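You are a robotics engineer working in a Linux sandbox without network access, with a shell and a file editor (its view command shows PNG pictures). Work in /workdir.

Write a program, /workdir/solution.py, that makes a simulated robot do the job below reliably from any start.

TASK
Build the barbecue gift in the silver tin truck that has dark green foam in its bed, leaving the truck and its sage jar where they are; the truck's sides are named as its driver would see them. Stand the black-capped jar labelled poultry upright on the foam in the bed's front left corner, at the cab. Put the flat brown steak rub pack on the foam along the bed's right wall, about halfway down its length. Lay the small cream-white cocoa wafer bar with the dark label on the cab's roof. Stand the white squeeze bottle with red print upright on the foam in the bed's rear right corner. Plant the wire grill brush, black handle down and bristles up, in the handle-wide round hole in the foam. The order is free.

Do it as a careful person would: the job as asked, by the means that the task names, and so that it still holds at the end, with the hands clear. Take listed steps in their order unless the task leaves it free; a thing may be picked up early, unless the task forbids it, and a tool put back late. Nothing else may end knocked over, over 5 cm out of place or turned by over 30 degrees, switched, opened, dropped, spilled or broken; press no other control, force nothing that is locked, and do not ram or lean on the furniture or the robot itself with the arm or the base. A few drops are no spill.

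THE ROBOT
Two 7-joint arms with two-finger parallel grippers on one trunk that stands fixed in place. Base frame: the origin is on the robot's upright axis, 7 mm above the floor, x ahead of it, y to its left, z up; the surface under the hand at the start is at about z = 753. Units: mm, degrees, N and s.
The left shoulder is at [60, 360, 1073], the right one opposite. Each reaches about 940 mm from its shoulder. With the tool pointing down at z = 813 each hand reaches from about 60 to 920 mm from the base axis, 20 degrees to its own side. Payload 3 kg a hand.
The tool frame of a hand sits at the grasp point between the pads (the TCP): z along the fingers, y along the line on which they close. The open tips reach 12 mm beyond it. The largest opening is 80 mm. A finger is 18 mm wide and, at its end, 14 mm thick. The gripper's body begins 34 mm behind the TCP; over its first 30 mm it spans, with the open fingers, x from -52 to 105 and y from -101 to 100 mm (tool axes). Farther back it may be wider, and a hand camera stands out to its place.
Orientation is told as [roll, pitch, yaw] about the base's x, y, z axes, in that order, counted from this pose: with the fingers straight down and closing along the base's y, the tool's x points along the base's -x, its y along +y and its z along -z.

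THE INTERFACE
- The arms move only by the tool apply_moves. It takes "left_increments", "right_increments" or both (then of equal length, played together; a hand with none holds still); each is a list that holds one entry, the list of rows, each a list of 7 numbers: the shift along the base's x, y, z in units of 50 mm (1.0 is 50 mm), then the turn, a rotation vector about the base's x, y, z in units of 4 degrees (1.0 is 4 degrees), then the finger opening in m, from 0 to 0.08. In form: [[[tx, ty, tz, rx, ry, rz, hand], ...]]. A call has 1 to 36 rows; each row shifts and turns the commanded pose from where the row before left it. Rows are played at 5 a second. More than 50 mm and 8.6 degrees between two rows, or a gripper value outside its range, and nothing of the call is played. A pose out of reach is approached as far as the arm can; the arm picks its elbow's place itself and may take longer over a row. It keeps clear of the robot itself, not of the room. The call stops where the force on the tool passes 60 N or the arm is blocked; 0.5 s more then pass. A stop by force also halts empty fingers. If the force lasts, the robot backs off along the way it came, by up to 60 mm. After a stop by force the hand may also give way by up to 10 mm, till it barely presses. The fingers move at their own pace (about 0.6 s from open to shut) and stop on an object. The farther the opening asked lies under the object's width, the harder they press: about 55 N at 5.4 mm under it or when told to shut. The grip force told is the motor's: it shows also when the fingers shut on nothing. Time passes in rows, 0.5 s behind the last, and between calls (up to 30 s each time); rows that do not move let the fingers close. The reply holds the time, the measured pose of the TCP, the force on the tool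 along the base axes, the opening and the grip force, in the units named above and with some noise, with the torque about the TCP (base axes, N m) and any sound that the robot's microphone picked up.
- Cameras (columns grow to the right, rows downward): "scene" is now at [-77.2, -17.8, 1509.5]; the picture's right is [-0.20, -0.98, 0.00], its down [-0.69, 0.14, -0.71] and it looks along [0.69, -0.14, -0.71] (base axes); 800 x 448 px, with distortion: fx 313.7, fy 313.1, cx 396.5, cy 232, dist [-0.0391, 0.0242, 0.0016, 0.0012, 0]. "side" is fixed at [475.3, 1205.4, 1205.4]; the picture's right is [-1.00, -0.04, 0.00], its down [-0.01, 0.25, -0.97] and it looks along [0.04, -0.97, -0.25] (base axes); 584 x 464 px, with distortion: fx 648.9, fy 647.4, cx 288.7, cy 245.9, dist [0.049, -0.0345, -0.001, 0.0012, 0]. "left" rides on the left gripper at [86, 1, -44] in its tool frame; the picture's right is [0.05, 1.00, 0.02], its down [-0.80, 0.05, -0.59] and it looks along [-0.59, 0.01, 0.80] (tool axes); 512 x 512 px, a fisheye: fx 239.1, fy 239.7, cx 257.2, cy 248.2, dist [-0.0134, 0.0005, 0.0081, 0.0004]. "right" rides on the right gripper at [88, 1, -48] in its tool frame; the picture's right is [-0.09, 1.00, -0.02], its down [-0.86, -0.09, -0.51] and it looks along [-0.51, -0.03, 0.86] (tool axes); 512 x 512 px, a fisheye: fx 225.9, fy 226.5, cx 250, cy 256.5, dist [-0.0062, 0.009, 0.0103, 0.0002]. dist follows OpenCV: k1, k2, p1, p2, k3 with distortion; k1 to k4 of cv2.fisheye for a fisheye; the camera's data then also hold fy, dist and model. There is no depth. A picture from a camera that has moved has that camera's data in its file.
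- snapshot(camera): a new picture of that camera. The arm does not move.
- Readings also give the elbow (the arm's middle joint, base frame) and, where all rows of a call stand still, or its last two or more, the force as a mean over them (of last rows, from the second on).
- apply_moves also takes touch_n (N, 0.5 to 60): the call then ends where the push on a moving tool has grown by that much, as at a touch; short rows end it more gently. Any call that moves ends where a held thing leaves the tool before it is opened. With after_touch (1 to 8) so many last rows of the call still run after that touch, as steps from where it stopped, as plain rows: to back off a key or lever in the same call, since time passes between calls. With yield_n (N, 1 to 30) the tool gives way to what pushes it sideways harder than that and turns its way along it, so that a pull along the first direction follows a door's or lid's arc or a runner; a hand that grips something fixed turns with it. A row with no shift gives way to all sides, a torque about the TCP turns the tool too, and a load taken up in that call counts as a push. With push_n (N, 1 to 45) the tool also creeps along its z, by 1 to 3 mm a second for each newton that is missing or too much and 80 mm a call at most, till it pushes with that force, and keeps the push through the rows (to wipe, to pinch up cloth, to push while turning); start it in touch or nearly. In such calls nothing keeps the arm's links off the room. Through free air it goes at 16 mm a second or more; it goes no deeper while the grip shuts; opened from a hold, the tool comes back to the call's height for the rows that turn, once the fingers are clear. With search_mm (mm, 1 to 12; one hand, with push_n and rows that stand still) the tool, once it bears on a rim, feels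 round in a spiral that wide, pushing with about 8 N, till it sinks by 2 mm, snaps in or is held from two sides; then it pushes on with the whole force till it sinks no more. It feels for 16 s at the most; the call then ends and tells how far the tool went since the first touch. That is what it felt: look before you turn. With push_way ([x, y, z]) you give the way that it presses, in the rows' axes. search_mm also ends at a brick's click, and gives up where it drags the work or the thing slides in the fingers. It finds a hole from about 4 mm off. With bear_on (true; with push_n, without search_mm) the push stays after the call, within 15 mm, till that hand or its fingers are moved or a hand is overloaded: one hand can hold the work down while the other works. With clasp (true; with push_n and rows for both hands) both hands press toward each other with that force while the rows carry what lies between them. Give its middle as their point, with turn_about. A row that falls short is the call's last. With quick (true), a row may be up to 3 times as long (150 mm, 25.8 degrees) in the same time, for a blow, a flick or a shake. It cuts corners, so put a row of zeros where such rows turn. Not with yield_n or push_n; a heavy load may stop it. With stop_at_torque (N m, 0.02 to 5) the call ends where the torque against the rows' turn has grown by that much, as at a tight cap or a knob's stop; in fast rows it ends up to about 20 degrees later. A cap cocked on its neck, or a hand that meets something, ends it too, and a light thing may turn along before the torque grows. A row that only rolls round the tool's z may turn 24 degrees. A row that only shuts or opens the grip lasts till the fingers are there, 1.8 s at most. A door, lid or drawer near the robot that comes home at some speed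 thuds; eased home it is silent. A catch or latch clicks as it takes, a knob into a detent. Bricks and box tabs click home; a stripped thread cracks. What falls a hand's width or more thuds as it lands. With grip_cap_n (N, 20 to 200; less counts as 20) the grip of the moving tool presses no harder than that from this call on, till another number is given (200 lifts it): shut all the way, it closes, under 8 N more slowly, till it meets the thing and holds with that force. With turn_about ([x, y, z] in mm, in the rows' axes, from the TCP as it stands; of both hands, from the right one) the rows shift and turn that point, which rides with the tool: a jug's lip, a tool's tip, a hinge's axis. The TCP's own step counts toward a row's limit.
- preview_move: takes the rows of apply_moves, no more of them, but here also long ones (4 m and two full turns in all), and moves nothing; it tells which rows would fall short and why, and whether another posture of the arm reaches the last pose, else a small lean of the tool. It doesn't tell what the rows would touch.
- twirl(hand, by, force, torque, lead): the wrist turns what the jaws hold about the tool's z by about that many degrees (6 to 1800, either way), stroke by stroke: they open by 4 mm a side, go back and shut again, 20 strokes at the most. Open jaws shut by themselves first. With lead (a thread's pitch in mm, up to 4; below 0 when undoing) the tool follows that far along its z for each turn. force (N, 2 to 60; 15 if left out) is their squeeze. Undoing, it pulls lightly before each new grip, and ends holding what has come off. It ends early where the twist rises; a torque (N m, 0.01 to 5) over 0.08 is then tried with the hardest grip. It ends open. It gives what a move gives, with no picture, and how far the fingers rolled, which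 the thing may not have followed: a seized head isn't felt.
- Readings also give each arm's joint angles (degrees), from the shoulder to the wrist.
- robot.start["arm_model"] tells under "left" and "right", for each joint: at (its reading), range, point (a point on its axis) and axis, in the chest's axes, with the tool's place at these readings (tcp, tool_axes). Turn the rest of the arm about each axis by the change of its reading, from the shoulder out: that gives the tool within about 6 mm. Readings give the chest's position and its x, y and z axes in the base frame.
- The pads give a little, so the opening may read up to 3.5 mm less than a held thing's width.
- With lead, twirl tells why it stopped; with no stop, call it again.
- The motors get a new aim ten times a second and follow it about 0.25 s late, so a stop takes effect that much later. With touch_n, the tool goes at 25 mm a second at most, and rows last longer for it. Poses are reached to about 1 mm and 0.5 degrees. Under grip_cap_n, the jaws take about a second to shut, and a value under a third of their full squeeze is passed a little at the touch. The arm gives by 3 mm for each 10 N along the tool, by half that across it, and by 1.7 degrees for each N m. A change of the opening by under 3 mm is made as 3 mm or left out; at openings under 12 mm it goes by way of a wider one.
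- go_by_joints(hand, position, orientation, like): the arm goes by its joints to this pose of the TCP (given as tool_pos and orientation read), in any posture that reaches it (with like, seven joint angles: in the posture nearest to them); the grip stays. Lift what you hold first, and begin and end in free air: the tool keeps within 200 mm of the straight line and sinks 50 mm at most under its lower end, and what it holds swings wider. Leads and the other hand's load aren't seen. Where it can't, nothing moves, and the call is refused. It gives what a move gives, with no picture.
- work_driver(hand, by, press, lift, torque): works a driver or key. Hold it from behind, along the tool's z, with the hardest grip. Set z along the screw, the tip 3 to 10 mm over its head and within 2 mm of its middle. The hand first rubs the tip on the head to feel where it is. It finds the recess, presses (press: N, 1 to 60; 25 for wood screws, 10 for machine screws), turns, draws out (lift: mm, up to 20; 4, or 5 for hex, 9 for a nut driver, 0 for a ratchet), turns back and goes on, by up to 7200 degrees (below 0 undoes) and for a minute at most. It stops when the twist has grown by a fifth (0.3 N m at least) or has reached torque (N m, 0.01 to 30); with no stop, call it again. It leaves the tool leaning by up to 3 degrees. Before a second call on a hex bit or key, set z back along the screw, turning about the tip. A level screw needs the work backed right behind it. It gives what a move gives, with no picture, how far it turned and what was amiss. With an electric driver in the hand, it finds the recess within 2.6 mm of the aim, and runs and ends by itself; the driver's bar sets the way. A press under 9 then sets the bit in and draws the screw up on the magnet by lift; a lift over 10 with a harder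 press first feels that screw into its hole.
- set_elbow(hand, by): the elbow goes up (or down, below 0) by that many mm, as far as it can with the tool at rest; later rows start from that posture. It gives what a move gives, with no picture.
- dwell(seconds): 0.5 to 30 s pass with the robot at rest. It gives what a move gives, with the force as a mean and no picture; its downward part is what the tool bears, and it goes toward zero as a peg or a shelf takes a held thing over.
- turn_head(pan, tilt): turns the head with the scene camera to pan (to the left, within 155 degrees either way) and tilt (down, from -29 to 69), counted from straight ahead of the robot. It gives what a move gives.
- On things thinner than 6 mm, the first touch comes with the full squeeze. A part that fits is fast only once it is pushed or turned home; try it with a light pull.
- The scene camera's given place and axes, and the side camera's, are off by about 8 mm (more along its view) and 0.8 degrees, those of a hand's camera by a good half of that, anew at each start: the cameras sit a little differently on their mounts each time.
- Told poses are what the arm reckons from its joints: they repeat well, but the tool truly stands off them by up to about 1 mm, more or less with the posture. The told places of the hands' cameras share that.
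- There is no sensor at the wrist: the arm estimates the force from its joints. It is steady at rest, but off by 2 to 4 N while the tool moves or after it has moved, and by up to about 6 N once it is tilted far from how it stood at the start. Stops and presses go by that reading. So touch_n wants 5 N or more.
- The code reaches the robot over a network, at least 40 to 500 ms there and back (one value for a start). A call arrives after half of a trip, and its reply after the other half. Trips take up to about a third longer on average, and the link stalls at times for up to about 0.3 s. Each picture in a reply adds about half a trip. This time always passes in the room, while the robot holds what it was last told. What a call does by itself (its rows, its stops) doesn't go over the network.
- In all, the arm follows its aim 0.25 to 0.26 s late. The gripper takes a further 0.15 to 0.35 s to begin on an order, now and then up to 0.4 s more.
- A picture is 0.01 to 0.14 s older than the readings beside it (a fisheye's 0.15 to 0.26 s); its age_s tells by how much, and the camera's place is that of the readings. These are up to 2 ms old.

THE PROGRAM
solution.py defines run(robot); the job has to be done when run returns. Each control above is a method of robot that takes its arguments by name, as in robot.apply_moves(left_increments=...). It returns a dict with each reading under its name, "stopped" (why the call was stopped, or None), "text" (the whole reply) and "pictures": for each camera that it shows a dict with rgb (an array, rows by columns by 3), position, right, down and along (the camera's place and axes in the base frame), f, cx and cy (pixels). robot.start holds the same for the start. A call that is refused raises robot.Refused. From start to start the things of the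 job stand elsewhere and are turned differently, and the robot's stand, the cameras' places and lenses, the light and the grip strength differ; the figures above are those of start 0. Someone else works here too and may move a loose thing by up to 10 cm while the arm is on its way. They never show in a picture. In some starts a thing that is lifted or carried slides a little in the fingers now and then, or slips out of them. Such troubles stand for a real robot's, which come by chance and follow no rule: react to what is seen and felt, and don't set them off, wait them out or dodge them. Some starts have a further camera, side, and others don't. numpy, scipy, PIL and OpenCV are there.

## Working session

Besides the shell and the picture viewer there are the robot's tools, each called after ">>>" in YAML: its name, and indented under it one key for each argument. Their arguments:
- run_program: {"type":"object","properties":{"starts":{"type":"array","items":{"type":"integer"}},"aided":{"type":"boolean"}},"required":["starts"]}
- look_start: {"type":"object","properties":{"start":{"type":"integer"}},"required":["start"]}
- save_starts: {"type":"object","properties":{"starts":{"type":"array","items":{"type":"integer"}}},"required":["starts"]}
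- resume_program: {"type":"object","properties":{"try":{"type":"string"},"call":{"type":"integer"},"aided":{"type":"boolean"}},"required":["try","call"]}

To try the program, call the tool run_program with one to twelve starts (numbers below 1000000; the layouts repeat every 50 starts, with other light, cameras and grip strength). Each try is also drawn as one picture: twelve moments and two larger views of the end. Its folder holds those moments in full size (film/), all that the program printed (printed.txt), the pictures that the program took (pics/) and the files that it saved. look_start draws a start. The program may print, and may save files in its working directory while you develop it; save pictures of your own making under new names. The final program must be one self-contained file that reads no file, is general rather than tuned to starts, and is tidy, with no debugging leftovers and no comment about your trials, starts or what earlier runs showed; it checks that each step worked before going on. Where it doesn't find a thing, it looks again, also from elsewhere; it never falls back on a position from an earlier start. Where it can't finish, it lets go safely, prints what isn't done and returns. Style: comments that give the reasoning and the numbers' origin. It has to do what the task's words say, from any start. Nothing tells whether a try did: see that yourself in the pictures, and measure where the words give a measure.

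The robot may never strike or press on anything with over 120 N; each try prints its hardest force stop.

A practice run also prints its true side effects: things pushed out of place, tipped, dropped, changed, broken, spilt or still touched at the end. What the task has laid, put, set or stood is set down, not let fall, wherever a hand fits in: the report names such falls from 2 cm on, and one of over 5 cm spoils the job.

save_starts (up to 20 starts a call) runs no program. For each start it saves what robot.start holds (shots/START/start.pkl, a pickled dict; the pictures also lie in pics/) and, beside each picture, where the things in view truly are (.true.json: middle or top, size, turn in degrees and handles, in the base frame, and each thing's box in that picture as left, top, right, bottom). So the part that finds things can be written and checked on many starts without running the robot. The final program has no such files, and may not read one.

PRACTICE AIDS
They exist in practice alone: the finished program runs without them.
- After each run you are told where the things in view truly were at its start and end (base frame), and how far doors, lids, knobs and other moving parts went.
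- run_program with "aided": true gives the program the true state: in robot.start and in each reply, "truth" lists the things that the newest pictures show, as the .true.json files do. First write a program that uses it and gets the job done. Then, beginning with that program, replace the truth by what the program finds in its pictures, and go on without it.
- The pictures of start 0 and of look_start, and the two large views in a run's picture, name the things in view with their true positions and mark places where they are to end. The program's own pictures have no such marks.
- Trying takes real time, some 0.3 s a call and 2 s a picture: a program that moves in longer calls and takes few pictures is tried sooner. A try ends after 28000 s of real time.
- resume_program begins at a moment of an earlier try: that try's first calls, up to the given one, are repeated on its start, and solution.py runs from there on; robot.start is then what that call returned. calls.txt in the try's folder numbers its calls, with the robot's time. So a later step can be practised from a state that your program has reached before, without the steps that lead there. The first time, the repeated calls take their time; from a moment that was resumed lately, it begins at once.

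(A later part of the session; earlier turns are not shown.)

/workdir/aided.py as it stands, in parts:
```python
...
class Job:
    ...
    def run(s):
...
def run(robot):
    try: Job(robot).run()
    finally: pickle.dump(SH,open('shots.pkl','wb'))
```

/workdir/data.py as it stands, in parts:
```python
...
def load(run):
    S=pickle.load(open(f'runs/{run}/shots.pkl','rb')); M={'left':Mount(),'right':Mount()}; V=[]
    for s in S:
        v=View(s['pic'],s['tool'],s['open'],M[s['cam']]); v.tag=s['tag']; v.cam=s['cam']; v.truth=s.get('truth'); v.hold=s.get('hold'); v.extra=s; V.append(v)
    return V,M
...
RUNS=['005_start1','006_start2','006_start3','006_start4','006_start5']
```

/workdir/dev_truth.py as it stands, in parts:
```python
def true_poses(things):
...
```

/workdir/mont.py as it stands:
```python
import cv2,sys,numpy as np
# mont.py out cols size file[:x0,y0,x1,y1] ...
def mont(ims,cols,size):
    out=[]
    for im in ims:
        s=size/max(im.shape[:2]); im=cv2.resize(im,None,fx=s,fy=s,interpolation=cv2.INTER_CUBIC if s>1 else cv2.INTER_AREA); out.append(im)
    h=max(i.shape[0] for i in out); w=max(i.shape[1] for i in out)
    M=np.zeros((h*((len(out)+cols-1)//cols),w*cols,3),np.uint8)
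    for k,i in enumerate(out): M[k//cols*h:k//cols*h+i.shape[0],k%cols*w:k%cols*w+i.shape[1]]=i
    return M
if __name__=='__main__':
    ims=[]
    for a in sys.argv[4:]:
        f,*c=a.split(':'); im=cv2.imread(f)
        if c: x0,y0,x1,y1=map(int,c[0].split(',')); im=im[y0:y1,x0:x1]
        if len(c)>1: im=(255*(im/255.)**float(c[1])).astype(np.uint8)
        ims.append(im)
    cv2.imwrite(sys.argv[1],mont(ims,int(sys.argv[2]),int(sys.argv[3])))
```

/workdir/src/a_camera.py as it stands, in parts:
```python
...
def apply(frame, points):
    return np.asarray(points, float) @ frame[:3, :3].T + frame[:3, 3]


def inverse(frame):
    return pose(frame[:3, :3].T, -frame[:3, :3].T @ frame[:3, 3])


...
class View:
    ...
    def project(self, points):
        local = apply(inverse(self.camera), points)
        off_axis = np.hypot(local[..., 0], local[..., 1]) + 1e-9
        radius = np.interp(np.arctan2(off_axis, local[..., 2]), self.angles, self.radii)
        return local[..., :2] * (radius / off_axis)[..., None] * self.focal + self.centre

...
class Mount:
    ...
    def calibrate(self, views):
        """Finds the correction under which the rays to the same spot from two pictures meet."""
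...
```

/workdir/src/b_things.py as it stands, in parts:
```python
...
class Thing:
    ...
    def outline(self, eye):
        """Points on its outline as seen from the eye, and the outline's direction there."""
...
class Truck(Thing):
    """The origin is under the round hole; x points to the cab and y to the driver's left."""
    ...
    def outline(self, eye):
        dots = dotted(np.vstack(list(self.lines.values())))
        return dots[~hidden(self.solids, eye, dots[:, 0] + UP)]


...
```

```bash
cd /workdir && cat src/e_sight.py aided.py dev_truth.py data.py t7.py build.py show.py
```

```text
from d_plan import *
# ----------------------------------------------------------------------------------------------
# Finding things
# ----------------------------------------------------------------------------------------------

def edges_near(view, thing, where, reach, screens, light_outside):
    """Pairs points of the thing's outline with the strongest edge within `reach` pixels of each.

    Gives the points (in the thing's frame), the outline's normals, the edges' pixels and weights.
    """
    dots = thing.outline(apply(inverse(where), view.eye))
    points = apply(where, dots[:, 0])
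    pixels = view.project(points)
    shown = sample(view.open_sight, pixels[None])[0] > 0.99
    for screen in screens:
        shown &= ~screen.hides(view.eye, points)
    along = view.project(apply(where, dots[:, 0] + dots[:, 1])) - pixels
    scale = np.linalg.norm(along, axis=1)       # pixels to a mm of outline
    along = unit(along)
    normal = np.c_[along[:, 1], -along[:, 0]]
    steps = np.arange(-reach - 1, reach + 1.1, 0.5)
    across = pixels[:, None] + steps[:, None] * normal[:, None]
    profile = np.mean([sample(view.shades, across + k * along[:, None]) for k in (-1.5, 0, 1.5)], 0)
    slope = np.gradient(profile, 0.5, axis=1)
    strength = ndimage.gaussian_filter1d(np.sqrt((slope ** 2).mean(2)), 1.0, axis=1)
    if light_outside:
        strength *= np.where(slope.sum(2) > 0, 1, 0.2)
    before, here, after = strength[:, :-2], strength[:, 1:-1], strength[:, 2:]
    peaks = here * (here >= before) * (here > after) * (sample(view.open_sight, across)[:, 1:-1] > 0.99)
    best = np.arange(len(dots)), np.argmax(np.sqrt(peaks) * np.exp(-0.7 * (steps[1:-1] / reach) ** 2), 1)
    bend = np.minimum(before[best] - 2 * here[best] + after[best], -1e-9)
    offset = steps[1:-1][best[1]] + np.clip(0.25 * (before[best] - after[best]) / bend, -0.25, 0.25)
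    # The grain's slopes stay under about 0.004; one of 0.015 is an edge beyond doubt.
    sure = np.clip((peaks[best] - 0.004) / 0.011, 0, 1)
    columns = dots[:, 0], normal, pixels + offset[:, None] * normal, sure, np.minimum(scale, 1.5)
    return [column[shown] for column in columns]


def fit(thing, where, views, spread, screens=(), pivot=None, reaches=(7, 5, 3, 2, 2), on_table=True):
    """Moves a pose till the thing's outline lies on the pictures' edges.

    `spread` is how far it may shift along and turn about the axes of `pivot` (by default the
    base's, at the thing's middle). Gives the pose and the share of the outline that has an edge.
    """
    pivot = pose(place=apply(where, thing.middle)) if pivot is None else pivot
    spread, start, change = np.array(spread, float), inverse(pivot) @ where, np.zeros(6)
    for reach in reaches:
        found = [edges_near(view, thing, where, reach, screens, on_table and thing.is_dark) for view in views]
        sure, length = (np.concatenate([columns[k] for columns in found]) for k in (3, 4))
        if length.sum() < 12:
            return where, 0.0

        def misses(x):
            trial = pivot @ nudge(x * spread) @ start
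            return np.concatenate([((view.project(apply(trial, points)) - edges) * normals).sum(1)
                                   for view, (points, normals, edges, _, _) in zip(views, found)])

        miss = misses(change)
        effect = np.array([misses(change + 0.01 * step) - miss for step in np.eye(6)]).T / 0.01
        for _ in range(6):
            weight = sure * length / (1 + (3 * miss / reach) ** 2) ** 2
            step = -np.linalg.solve((effect.T * weight) @ effect + np.eye(6), (effect.T * weight) @ miss + change)
            change, miss = change + step, miss + effect @ step
        where = pivot @ nudge(change * spread) @ start
    return where, float((np.sqrt(sure) * length * (np.abs(miss) < 1.3)).sum() / length.sum())


class Survey:
    """What several pictures agree on, level by level over the table."""
    PITCH = 4.0

    def __init__(self, views, table, xs=(130, 1080), ys=(-650, 720)):
        self.views, self.table = views, table
        self.grid = np.stack(np.meshgrid(np.arange(*xs, self.PITCH), np.arange(*ys, self.PITCH),
                                         [table], indexing="ij"), -1)[:, :, 0]
        self.levels = {}

    def level(self, height):
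        """For each kind of surface, the share of the pictures that show it at each point."""
        height = self.PITCH * round(height / self.PITCH)
        if height not in self.levels:
            count, sums = 0, {}
            for view in self.views:
                pixels = view.project(self.grid + height * UP)
                count = count + sample(view.open_sight, pixels)
                for kind, mask in view.kinds.items():
                    sums[kind] = sums.get(kind, 0) + sample(mask, pixels)
            shares = {kind: total / np.maximum(count, 2) for kind, total in sums.items()}
            shares["free"] = np.minimum(1, 2.5 * shares["table"])       # a point in the air is hidden from some
            self.levels[height] = shares
        return self.levels[height]

    def score_marks(self, thing, attitude):
        """How well the thing's marks fit at each point of the grid."""
        score = 1.0
        for kind, marks in thing.marks.items():
            marks = apply(attitude, marks)
            score = score * np.mean([np.roll(self.level(z)[kind], np.round([-x / self.PITCH, -y / self.PITCH]).astype(int), (0, 1))
                                     for x, y, z in marks[marks[:, 2] > 0]], 0)
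        return score

    def score_flanks(self, thing, attitude):
        """For a cylinder of the table's own colour: how much of its two flanks shows as an edge."""
        body = thing.solids[0]
        axis = apply(attitude, lattice([0], [0], np.linspace(body.zs[0] + 12, body.zs[1] - 8, 6)))
        inside = self.level(axis[3, 2])
        likely = np.maximum(inside["table"], inside["tin"]) - inside["dark"] > 0.35
        centres = self.grid[likely][:, None] + axis
        hits, count = 0, 0
        for view in self.views:
            across = body.radius * unit(np.cross(centres[:, :1] - view.eye, attitude[:3, 2]))
            for flank in (centres + across, centres - across):
                pixels = view.project(flank)
                run = pixels[:, -1] - pixels[:, 0]
                way = np.round(np.arctan2(run[:, 0], -run[:, 1]) * 8 / np.pi).astype(int) % 8
                columns, rows = np.moveaxis(np.clip(np.round(pixels).astype(int), 0, min(view.rgb.shape[:2]) - 1), 2, 0)
                weight = view.open_sight[rows, columns] * np.minimum(1, np.linalg.norm(run, axis=1) / 50)[:, None]
                hits = hits + (view.edge_ways[way[:, None], rows, columns] * weight).sum(1)
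                count = count + weight.sum(1)
        score = np.zeros(likely.shape, np.float32)
        score[likely] = hits / (count + 8)
        return score

    def guesses(self, thing, rests, count):
        """The likeliest poses, at least 30 mm apart for each way to rest, with their scores."""
        result = []
        for rest in rests:
            rest = shifted(rest, apply(rest, thing.middle) * [-1, -1, 0])
            yaws = [0] if thing.is_round and rest[2, 2] > 0.9 else np.arange(0, 360, 5)
            attitudes = [pose(turn("z", yaw)) @ rest for yaw in yaws]
            scores = np.array([(self.score_marks if thing.marks else self.score_flanks)(thing, a) for a in attitudes])
            scores = ndimage.uniform_filter(scores, (3, 1, 1), mode="wrap")
            best = cv2.GaussianBlur(scores.max(0), (0, 0), 0.6)
            for _ in range(count):
                at = np.unravel_index(best.argmax(), best.shape)
                result.append((float(best[at]), shifted(attitudes[scores[:, at[0], at[1]].argmax()], self.grid[at])))
                best[np.linalg.norm(self.grid - self.grid[at], axis=-1) < 30] = 0
        return sorted(result, key=lambda guess: -guess[0])
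import pickle
np.set_printoptions(linewidth=200,suppress=True)
class NoC:
    def distance(s,p): return p[...,2]-600
def log(*a):
    with open('log.txt','a') as f: print(*a,file=f)
SH=[]
class Job:
    def __init__(s,robot):
        s.robot=robot; s.rd=dict(robot.start)
        s.left,s.right=s.arms=[Arm(robot,h,s.rd) for h in ('left','right')]
        s.things=make_things(); s.truck,s.bar,s.pack,s.jar,s.bottle,s.brush=s.things
        s.pl=Planner(s.arms,s.things,760.)
        for a in s.arms: SH.append(dict(pic=robot.start['pictures'][a.side],cam=a.side,tag='start',tool=a.tool,open=80,truth=robot.start['truth']))
    def snap(s,arm,tag):
        arm.call('dwell',seconds=0.5)
        r=s.robot.snapshot(camera=arm.side); s.rd['truth']=r['truth']; s.watch(tag)
        SH.append(dict(pic=r['pictures'][arm.side],cam=arm.side,tag=tag,tool=arm.tool,open=float(arm.reading('opening')),truth=r['truth'],hold=arm.hold))
    seen={}
    def watch(s,tag):
        for t in s.rd['truth']:
            n=t['name']; p=np.array(t.get('centre',t.get('top')))
            if 'cap' in n or 'shred' in n or 'bed' in n: continue
            if n in s.seen and np.linalg.norm(p-s.seen[n])>8 and not (s.left.held and s.left.held.name[:5]==n[:5]) and not tag.startswith('done '+n[:5]): print('CHANGE',n,p-s.seen[n],t.get('tilt'),tag,s.rd['t'])
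            s.seen[n]=p
    def go(s,arm,tool,q=None):
        if q is None:
            qs=s.pl.postures_at(arm,tool)
            if not len(qs): log('no posture',tool[:3,3]); return False
            q=qs[0]
        kn=s.pl.path(arm,q)
        if kn is None: log('no path'); raise Setback('no path')
        for i,k in enumerate(kn):
            st=arm.swing(k,tool if i==len(kn)-1 else None)
            log(' swing',s.rd['t'],k.round(),np.abs(arm.posture-k).max().round(1),st,s.inhand(arm))
            if st: raise Setback(st)
        log(' at',(arm.tool[:3,3]-tool[:3,3]).round(1))
        return True
    def inhand(s,arm):
        if not arm.held: return ''
        n={'cocoa wafer bar':'cocoa candy bar'}.get(arm.held.name,arm.held.name)
        for t in s.rd['truth']:
            if t['name']==n: return 'inhand %s tilt %s open %s F %s'%(apply(inverse(arm.tool),t['centre']).round(1),t['tilt'],arm.reading('opening'),arm.reading('grasp_force'))
    def sl(s,arm,tool,**k):
        st=arm.slide(tool,**k); log(' slide',s.rd['t'],(arm.tool[:3,3]-tool[:3,3]).round(1),arm.posture.round(),arm.reading('wrist_force'),st,s.inhand(arm),s.rd.get('sound','')); return st
    def run(s):
        z=760
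        P=true_poses(s.robot.start['truth'])
        for x,y,h,az,ti in [(600,-350,300,-90,20),(400,-330,300,-10,30)]:
            s.go(s.right,pose(leaning(az,ti),(x,y,z+h))); s.snap(s.right,'survey')
        s.go(s.right,pose(leaning(-90,0),(300,-650,1180)))
        for x,y,h,az,ti in [(700,200,300,170,5),(660,-20,300,90,25),(420,60,300,20,30),(450,400,300,-10,30)]:
            s.go(s.left,pose(leaning(az,ti),(x,y,z+h))); s.snap(s.left,'survey')
        for t in s.things: t.pose=P[t.name]
        s.pl.table=P['truck'][2,3]; s.pl.clutter=NoC()
        a=s.left
        for p,az,ti in [((0,90,230),-90,50),((30,-10,200),-90,35),((-20,-20,200),-30,30)]:
            s.go(a,s.truck.pose@pose(leaning(az,ti),p)) and s.snap(a,'truck')
        az=heading(s.jar.pose[:3,0])-90
        s.go(a,pose(leaning(az,0),s.jar.pose[:3,3]+turn('z',az)@[35,0,125])) and s.snap(a,'label')
        for t in s.things[1:]:
            for attempt in range(3):
                try:
                    if s.one(t): break
                except (Setback,s.robot.Refused) as e:
                    log('SETBACK',t.name,e,s.rd['text']); print('SETBACK',t.name,e)
                    a.held=None; a.hold=None; a.call('dwell',seconds=2); s.snap(a,'setback '+t.name); a.fingers(80); s.sl(a,shifted(a.tool,80*UP)); s.snap(a,'setback '+t.name); t.pose=None
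                    break
    def one(s,t):
        a=s.left; goal=s.truck.pose@t.goal
        b=s.pl.transfer(a,t,t.pose,goal)
        if b is None: print('no plan',t.name); return True
        _,take,give=b; log('PLAN',t.name,b[0])
        a.fingers(min(80,t.width+36))
        s.go(a,take.clear,take.postures[1]); s.snap(a,'pre '+t.name)
        P=true_poses(s.rd['truth'])
        moved=False
        for o in s.things:
            if o.name in P and o.pose is not None and np.linalg.norm(P[o.name][:3,3]-o.pose[:3,3])>8: print('MOVED',o.name,(P[o.name][:3,3]-o.pose[:3,3]).round(),'while going to',t.name,s.rd['t']); o.pose=P[o.name]; moved=True
        if moved: return False
        if s.sl(a,take.tool,pace=12): raise Setback('approach')
        a.fingers(0,grip_cap_n=t.squeeze)
        a.held=t; a.hold=inverse(take.tool)@t.pose; log(' shut',s.inhand(a))
        if s.sl(a,take.above,pace=10): raise Setback('lift')
        s.snap(a,'lifted '+t.name)
        s.go(a,give.above,give.postures[2]); s.snap(a,'above '+t.name)
        if s.sl(a,shifted(give.tool,(37 if t is s.brush else 9)*UP),pace=8): raise Setback('lower')
        s.sl(a,shifted(give.tool,(35 if t is s.brush else 7)*UP),pace=8)
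        s.snap(a,'low '+t.name)
        s.sl(a,shifted(give.tool,-5*UP),pace=1.5,touch_n=6)
        log(' force',a.reading('wrist_force'))
        if t is s.brush and a.tool[2,3]>give.tool[2,3]+8: print('brush not in'); return True
        a.fingers(t.width+14); log(' open',s.inhand(a)); a.held=None; a.hold=None; t.pose=goal
        s.sl(a,give.clear,pace=10); s.snap(a,'done '+t.name)
        P=true_poses(s.rd['truth'])
        if t.name in P: log('RESULT',t.name,(inverse(goal)@P[t.name])[:3,3].round(1))
        return True
def run(robot):
    try: Job(robot).run()
    finally: pickle.dump(SH,open('shots.pkl','wb'))
def true_poses(things):
    T={t['name']:t for t in things}; P={}
    def up(n,h,dy=0):
        t=T[n]; return pose(turn('z',t['yaw']+dy),np.array(t['centre'])-[0,0,h])
    if 'round foam hole' in T:
        loc={"truck bed's front left corner":(38,1.9,43),"truck bed's right side":(7,-66.9,48),'gift truck roof':(87,-26,121),"truck bed's rear right corner":(-77.8,-51.5,45),'round foam hole':(0,0,17)}
        R=turn('z',T['round foam hole']['yaw'])
        P['truck']=pose(R,np.mean([np.array(T[n]['top'])-R@p for n,p in loc.items() if n in T],0))
    if 'steak rub pack' in T: P['steak rub pack']=up('steak rub pack',48,90)
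    if 'poultry jar' in T: P['poultry jar']=up('poultry jar',47)
    if 'cocoa candy bar' in T: P['cocoa wafer bar']=up('cocoa candy bar',6.5)
    if 'squeeze bottle' in T: P['squeeze bottle']=up('squeeze bottle',85.5)
    if 'grill brush' in T:
        t=T['grill brush']
        if t['tilt']>45:
            R=turn('z',t['yaw']+90); P['grill brush']=pose(np.array([-UP,-R[:,1],-R[:,0]]).T,np.array(t['centre'])+R@[174.5,29,0])
        else:
            R=turn('z',t['yaw']); P['grill brush']=pose(R,np.array(t['centre'])+R@[-29,0,-174.5])
    return P
import sys,pickle,glob,time; sys.path.insert(0,'src')
from d_plan import *
try: from e_sight import *
except ImportError: pass
from mont import mont
exec(open('dev_truth.py').read())
np.set_printoptions(linewidth=200,suppress=True)
def load(run):
    S=pickle.load(open(f'runs/{run}/shots.pkl','rb')); M={'left':Mount(),'right':Mount()}; V=[]
    for s in S:
        v=View(s['pic'],s['tool'],s['open'],M[s['cam']]); v.tag=s['tag']; v.cam=s['cam']; v.truth=s.get('truth'); v.hold=s.get('hold'); v.extra=s; V.append(v)
    return V,M
def ortho(v,F,xr,yr,s=3,gam=1,grid=20):
    xs=np.arange(xr[0],xr[1],1/s); ys=np.arange(yr[1],yr[0],-1/s); X,Y=np.meshgrid(xs,ys)
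    uv=v.project(apply(F,np.stack([X,Y,0*X],-1))).astype(np.float32)
    im=cv2.remap(v.rgb,uv[...,0],uv[...,1],cv2.INTER_CUBIC)[:,:,::-1]; im=(255*(im/255.)**gam).astype(np.uint8).copy()
    if grid:
        for x in range(int(np.ceil(xr[0]/grid))*grid,xr[1],grid):
            cv2.putText(im,str(x),(int((x-xr[0])*s)-8,12),0,0.35,(0,200,0),1)
            for y in range(int(np.ceil(yr[0]/grid))*grid,yr[1],grid):
                cv2.circle(im,(int((x-xr[0])*s),int((yr[1]-y)*s)),1,(0,200,0),-1)
                cv2.putText(im,str(y),(0,int((yr[1]-y)*s)+4),0,0.35,(0,200,0),1)
    return im
RUNS=['005_start1','006_start2','006_start3','006_start4','006_start5']
from data import *
for r in RUNS:
    V,M=load(r); t0=time.time(); P=true_poses(V[0].truth)
    for h in M: M[h].calibrate([v for v in V[:8] if v.cam==h]); print(r,h,M[h].info)
    sv=Survey(V[:8],760.)
    for T in (Truck,Bar,Pack,Jar,Bottle,Brush):
        t=T(); o=[]
        for sc,w in sv.guesses(t,t.rests[:1],5 if T is Jar else 3):
            w2,q=fit(t,w,V[:8],(10,10,10 if T is Truck else 0,0,0,10))
            d=apply(w2,t.middle)-apply(P[t.name],t.middle)
            o.append('%.2f %.2f %s'%(sc,q,d.round(1) if np.linalg.norm(d)<20 else w2[:2,3].round()))
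            if T is Truck and len(o)==1: z=w2[2,3]; o[0]+=' %.1f'%(heading(w2[:3,0])-heading(P['truck'][:3,0]))
        if T is Truck: sv=Survey(V[:8],z)
        print('  ',t.name[:7],' | '.join(o),'%.0fs'%(time.time()-t0))
import sys,re,glob
parts=[re.sub(r'^from [a-z]_\w+ import \*\n','',open(f).read(),flags=re.M).strip('\n') for f in sys.argv[1:]]
open('solution.py','w').write('\n\n\n'.join(parts)+'\n')
import sys,pickle,cv2,numpy as np,glob
from mont import mont
# show.py run cols size pattern...
R=glob.glob(f'runs/{int(sys.argv[1]):03d}_*')[0]; S=pickle.load(open(R+'/shots.pkl','rb'))
ims=[]
for i,s in enumerate(S):
    if any(p==str(i) or (not p.isdigit() and p in s['tag']) for p in sys.argv[4:]):
        im=(255*(s['pic']['rgb'][:,:,::-1]/255.)**0.7).astype(np.uint8).copy(); cv2.putText(im,f"{i} {s['tag']}",(5,505),0,0.7,(0,255,0),2); ims.append(im)
cv2.imwrite('v/a.png',mont(ims,int(sys.argv[2]),int(sys.argv[3])))
```

```bash
cd /workdir && python3 show.py 5 4 440 0 1 2 3 4 5 6 7 8 9 10 11 && nproc && free -g | head -2
```

```text
2
               total        used        free      shared  buff/cache   available
Mem:               3           0           3           0           0           3
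```

View /workdir/v/a.png

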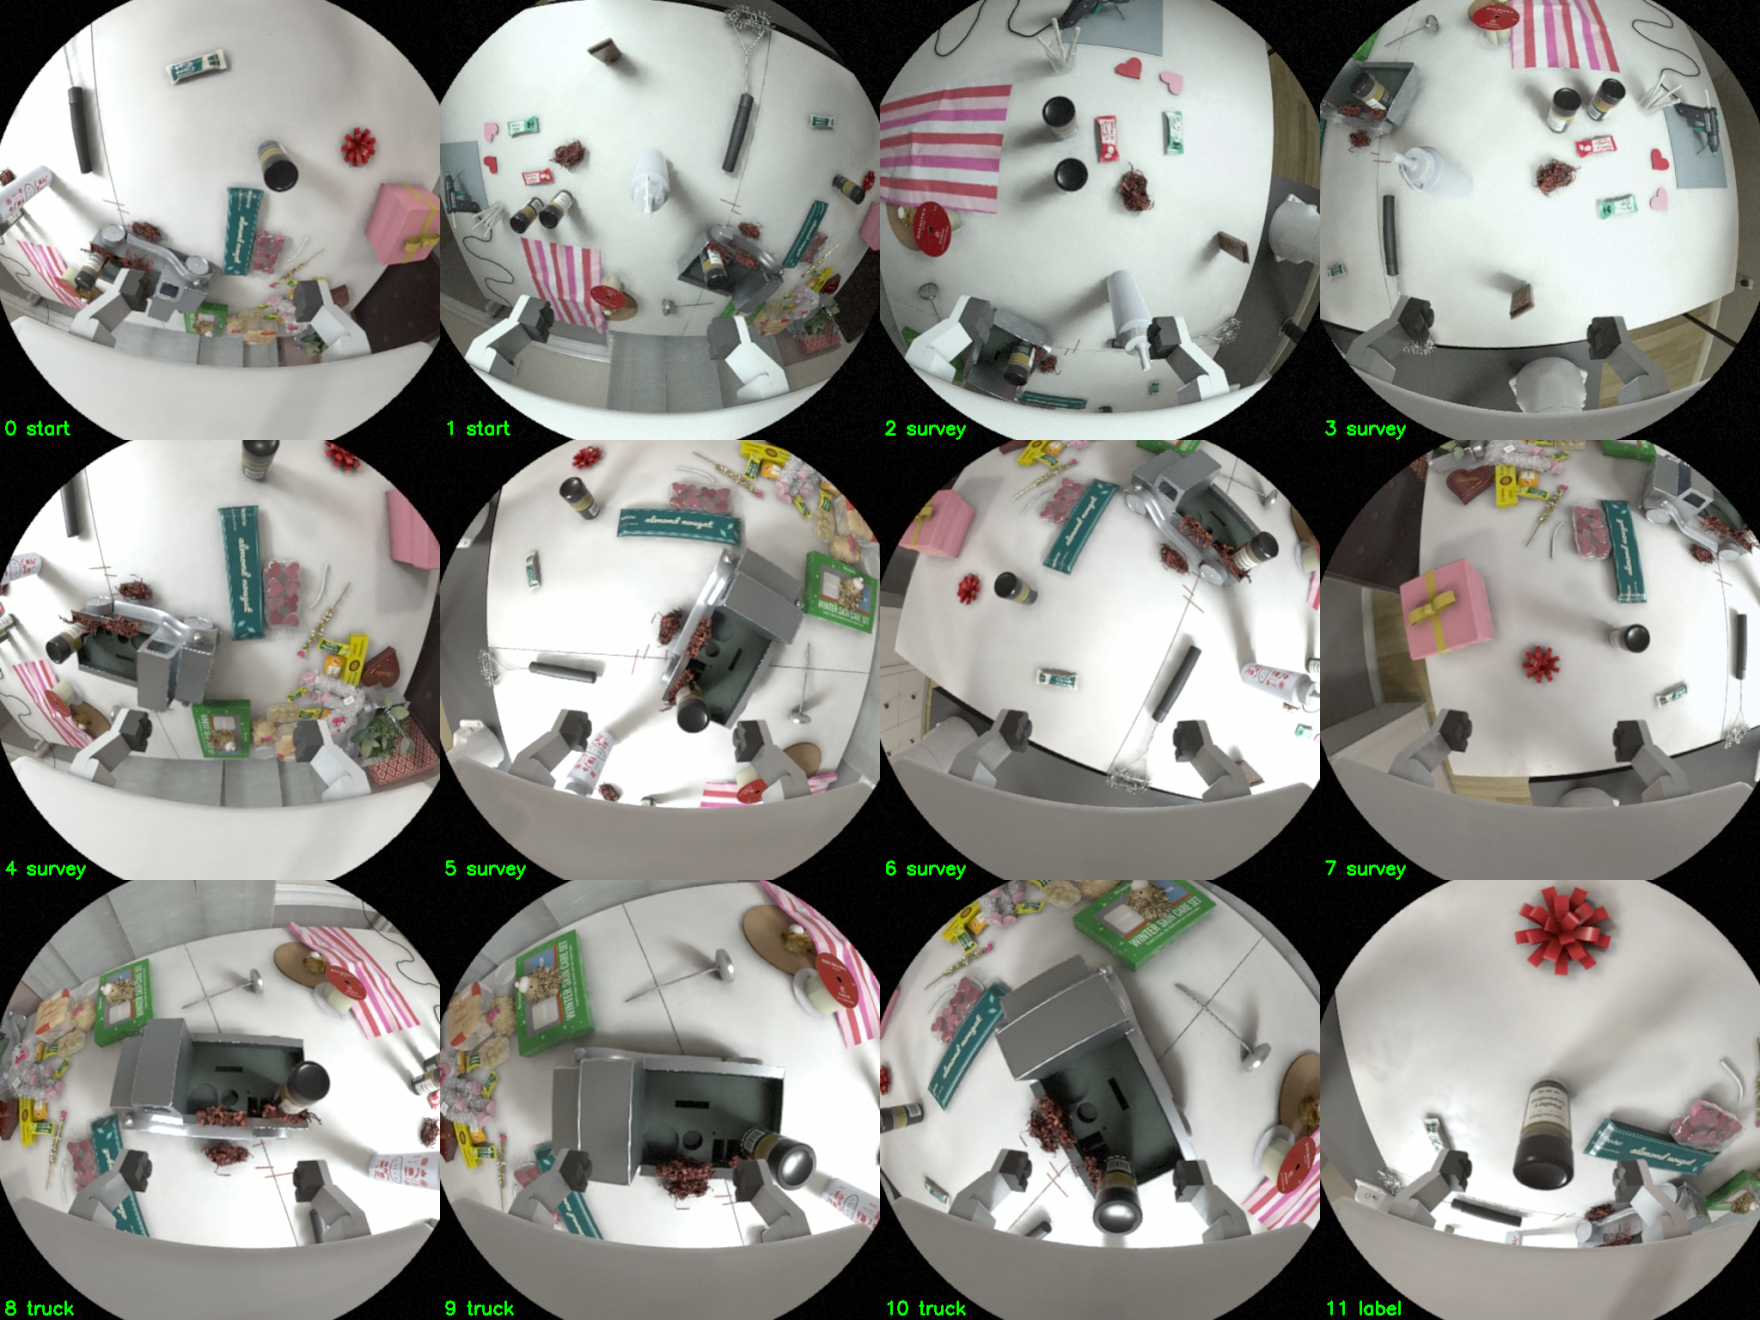

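View /workdir/start0/pics/000_scene.png

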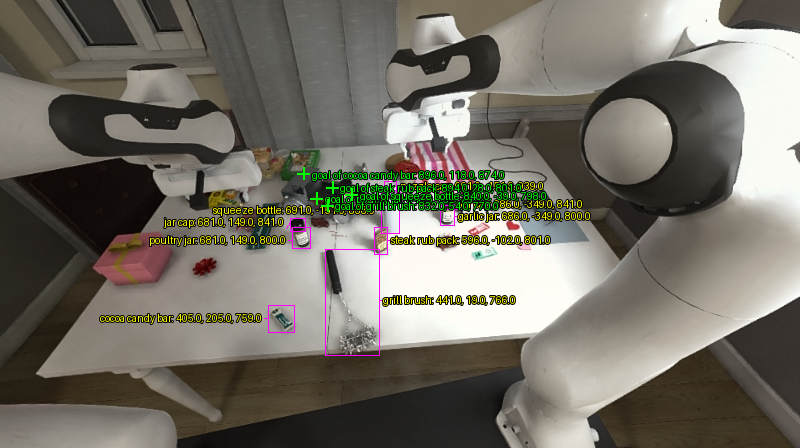

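View /workdir/start0/pics/000_side.png

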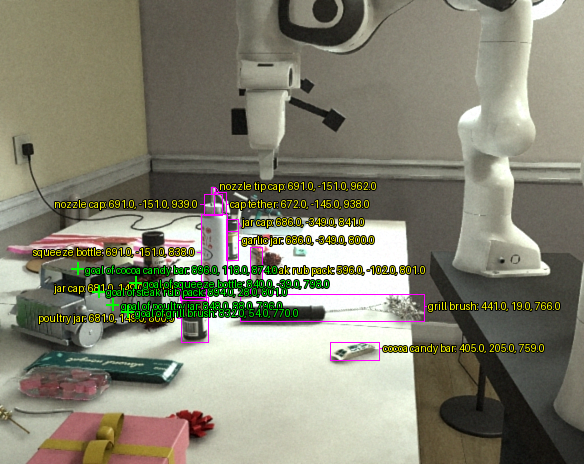

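```bash
cd /workdir && cat > show.py <<'EOF'
import sys,pickle,cv2,numpy as np,glob
from mont import mont
# show.py run[_startN] cols size pattern...
a=sys.argv[1].split('_'); R=glob.glob(f'runs/{int(a[0]):03d}_'+('start'+a[1] if len(a)>1 else '*'))[0]; S=pickle.load(open(R+'/shots.pkl','rb'))
ims=[]
for i,s in enumerate(S):
    if any(p==str(i) or (not p.isdigit() and p in s['tag']) for p in sys.argv[4:]):
        im=(255*(s['pic']['rgb'][:,:,::-1]/255.)**0.7).astype(np.uint8).copy(); cv2.putText(im,f"{i} {s['tag']}",(5,505),0,0.7,(0,255,0),2); ims.append(im)
cv2.imwrite('v/a.png',mont(ims,int(sys.argv[2]),int(sys.argv[3])))
EOF
python3 show.py 6_3 5 380 pre lifted above low done
```

```text
(no output)
```

View /workdir/v/a.png

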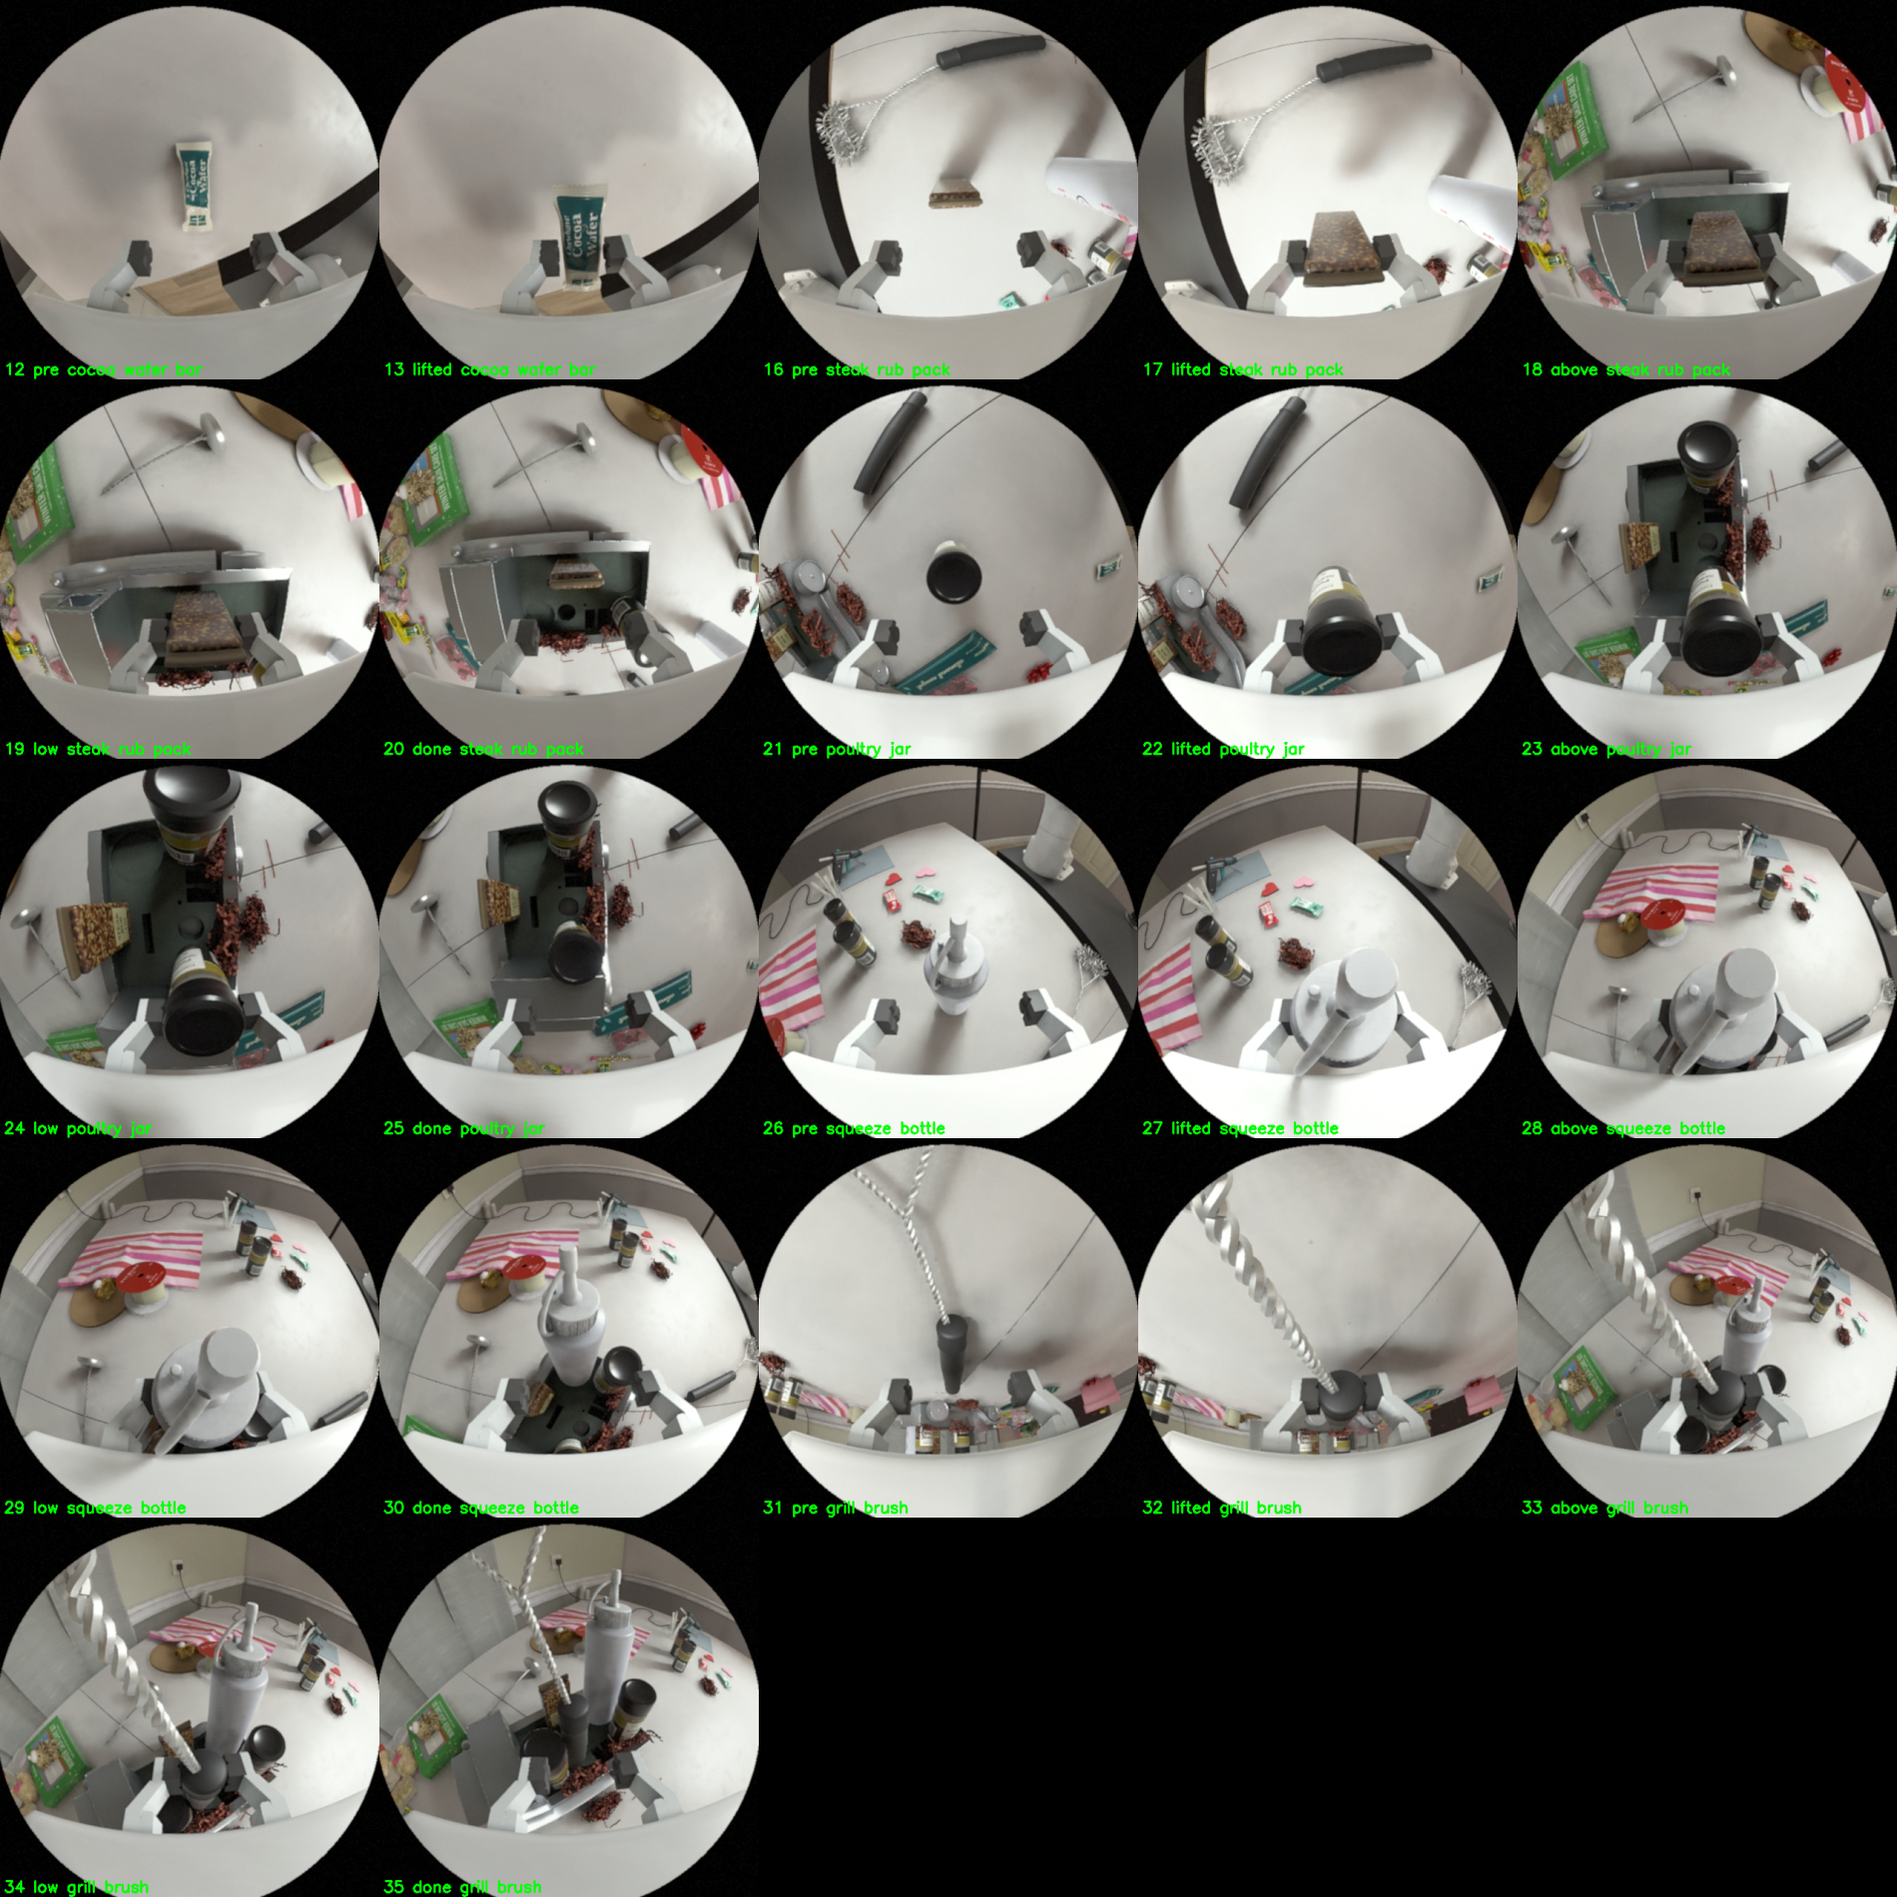

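```bash
cd /workdir && cat > t8.py <<'EOF'
from data import *
C={}
for r in RUNS:
    V,M=load(r); t0=time.time()
    for h in M:
        vs=[v for v in V if v.cam==h and (v.tag in('start','survey','truck','label') or v.tag.startswith('pre'))]
        M[h].calibrate(vs); print(r,h,len(vs),M[h].info,round(time.time()-t0)); C[r,h]=M[h].error
    vs=[v for v in V[:11] if v.cam=='left']; M['left'].calibrate(vs); print('   8 views',M['left'].info)
pickle.dump(C,open('v/cal.pkl','wb'))
EOF
python3 t8.py; cat >> data.py <<'EOF'
def loadc(run):
    V,M=load(run); C=pickle.load(open('v/cal.pkl','rb'))
    for h in M: M[h].error=C[run,h]
    return V,M
def overlay(v,thing,where,s=4,size=None,gam=0.6,dots=True,col=(0,255,0),im=None):
    d=thing.outline(apply(inverse(where),v.eye)); px=v.project(apply(where,d[:,0]))
    c=(px.min(0)+px.max(0))/2; half=size or (np.ptp(px,axis=0).max()/2+12)
    W=640 if s is None or s<20 else s; k=W/(2*half)
    A=np.array([[k,0,W/2-k*c[0]],[0,k,W/2-k*c[1]]])
    im=cv2.warpAffine((255*(v.rgb[:,:,::-1]/255.)**gam).astype(np.uint8),A,(W,W),flags=cv2.INTER_CUBIC)
    if dots:
        for p in px@A[:,:2].T+A[:,2]: cv2.circle(im,(int(p[0]*8),int(p[1]*8)),7,col,-1,cv2.LINE_AA,3)
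    return im
EOF
cat > t9.py <<'EOF'
from data import *
ims=[]
for r in RUNS[:3]:
    V,M=loadc(r); P=true_poses(V[8].truth)
    ims+=[overlay(V[i],Truck(),P['truck'],size=150) for i in (8,9,10)]
cv2.imwrite('v/a.png',mont(ims,3,640))
EOF
python3 t9.py
```

```text
005_start1 left 13 (np.int64(1513), np.float64(0.42), array([-0.64,  2.98, -5.11, -0.22, -0.25,  0.05])) 5
005_start1 right 3 (np.int64(168), np.float64(0.44), array([ 6.18, -1.41, -3.15, -0.05, -0.22,  0.04])) 6
   8 views (np.int64(1228), np.float64(0.41), array([-0.5 ,  2.93, -4.32, -0.22, -0.27,  0.09]))
006_start2 left 14 (np.int64(1792), np.float64(0.42), array([-2.9 , -0.44, -2.  , -0.1 ,  0.13, -0.17])) 6
006_start2 right 3 (np.int64(118), np.float64(0.41), array([-0.81, -2.71,  2.68, -0.01, -0.28, -0.36])) 6
   8 views (np.int64(1336), np.float64(0.41), array([-2.74, -0.41, -1.57, -0.09,  0.13, -0.15]))
006_start3 left 14 (np.int64(1281), np.float64(0.43), array([ 0.22,  3.95, -0.6 , -0.58,  0.35, -0.49])) 5
006_start3 right 3 (np.int64(67), np.float64(0.41), array([ 0.22, -2.84, -1.04,  0.46,  0.29,  0.02])) 6
   8 views (np.int64(897), np.float64(0.42), array([ 0.28,  3.99,  0.26, -0.56,  0.33, -0.45]))
006_start4 left 13 (np.int64(1514), np.float64(0.41), array([  4.  ,   5.69, -15.32,  -0.13,  -0.15,   0.05])) 6
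006_start4 right 3 (np.int64(130), np.float64(0.46), array([-1.62, -3.1 , -1.66,  0.16,  0.32, -0.18])) 6
   8 views (np.int64(1268), np.float64(0.4), array([  3.98,   5.64, -14.76,  -0.13,  -0.17,   0.15]))
006_start5 left 15 (np.int64(1425), np.float64(0.44), array([-2.35,  2.55, -7.34, -0.45,  0.3 , -0.1 ])) 7
006_start5 right 3 (np.int64(70), np.float64(0.7), array([ 0.75,  1.03,  1.5 ,  0.05, -0.09, -0.18])) 8
   8 views (np.int64(1132), np.float64(0.43), array([-2.25,  2.73, -7.62, -0.45,  0.3 , -0.11]))
```

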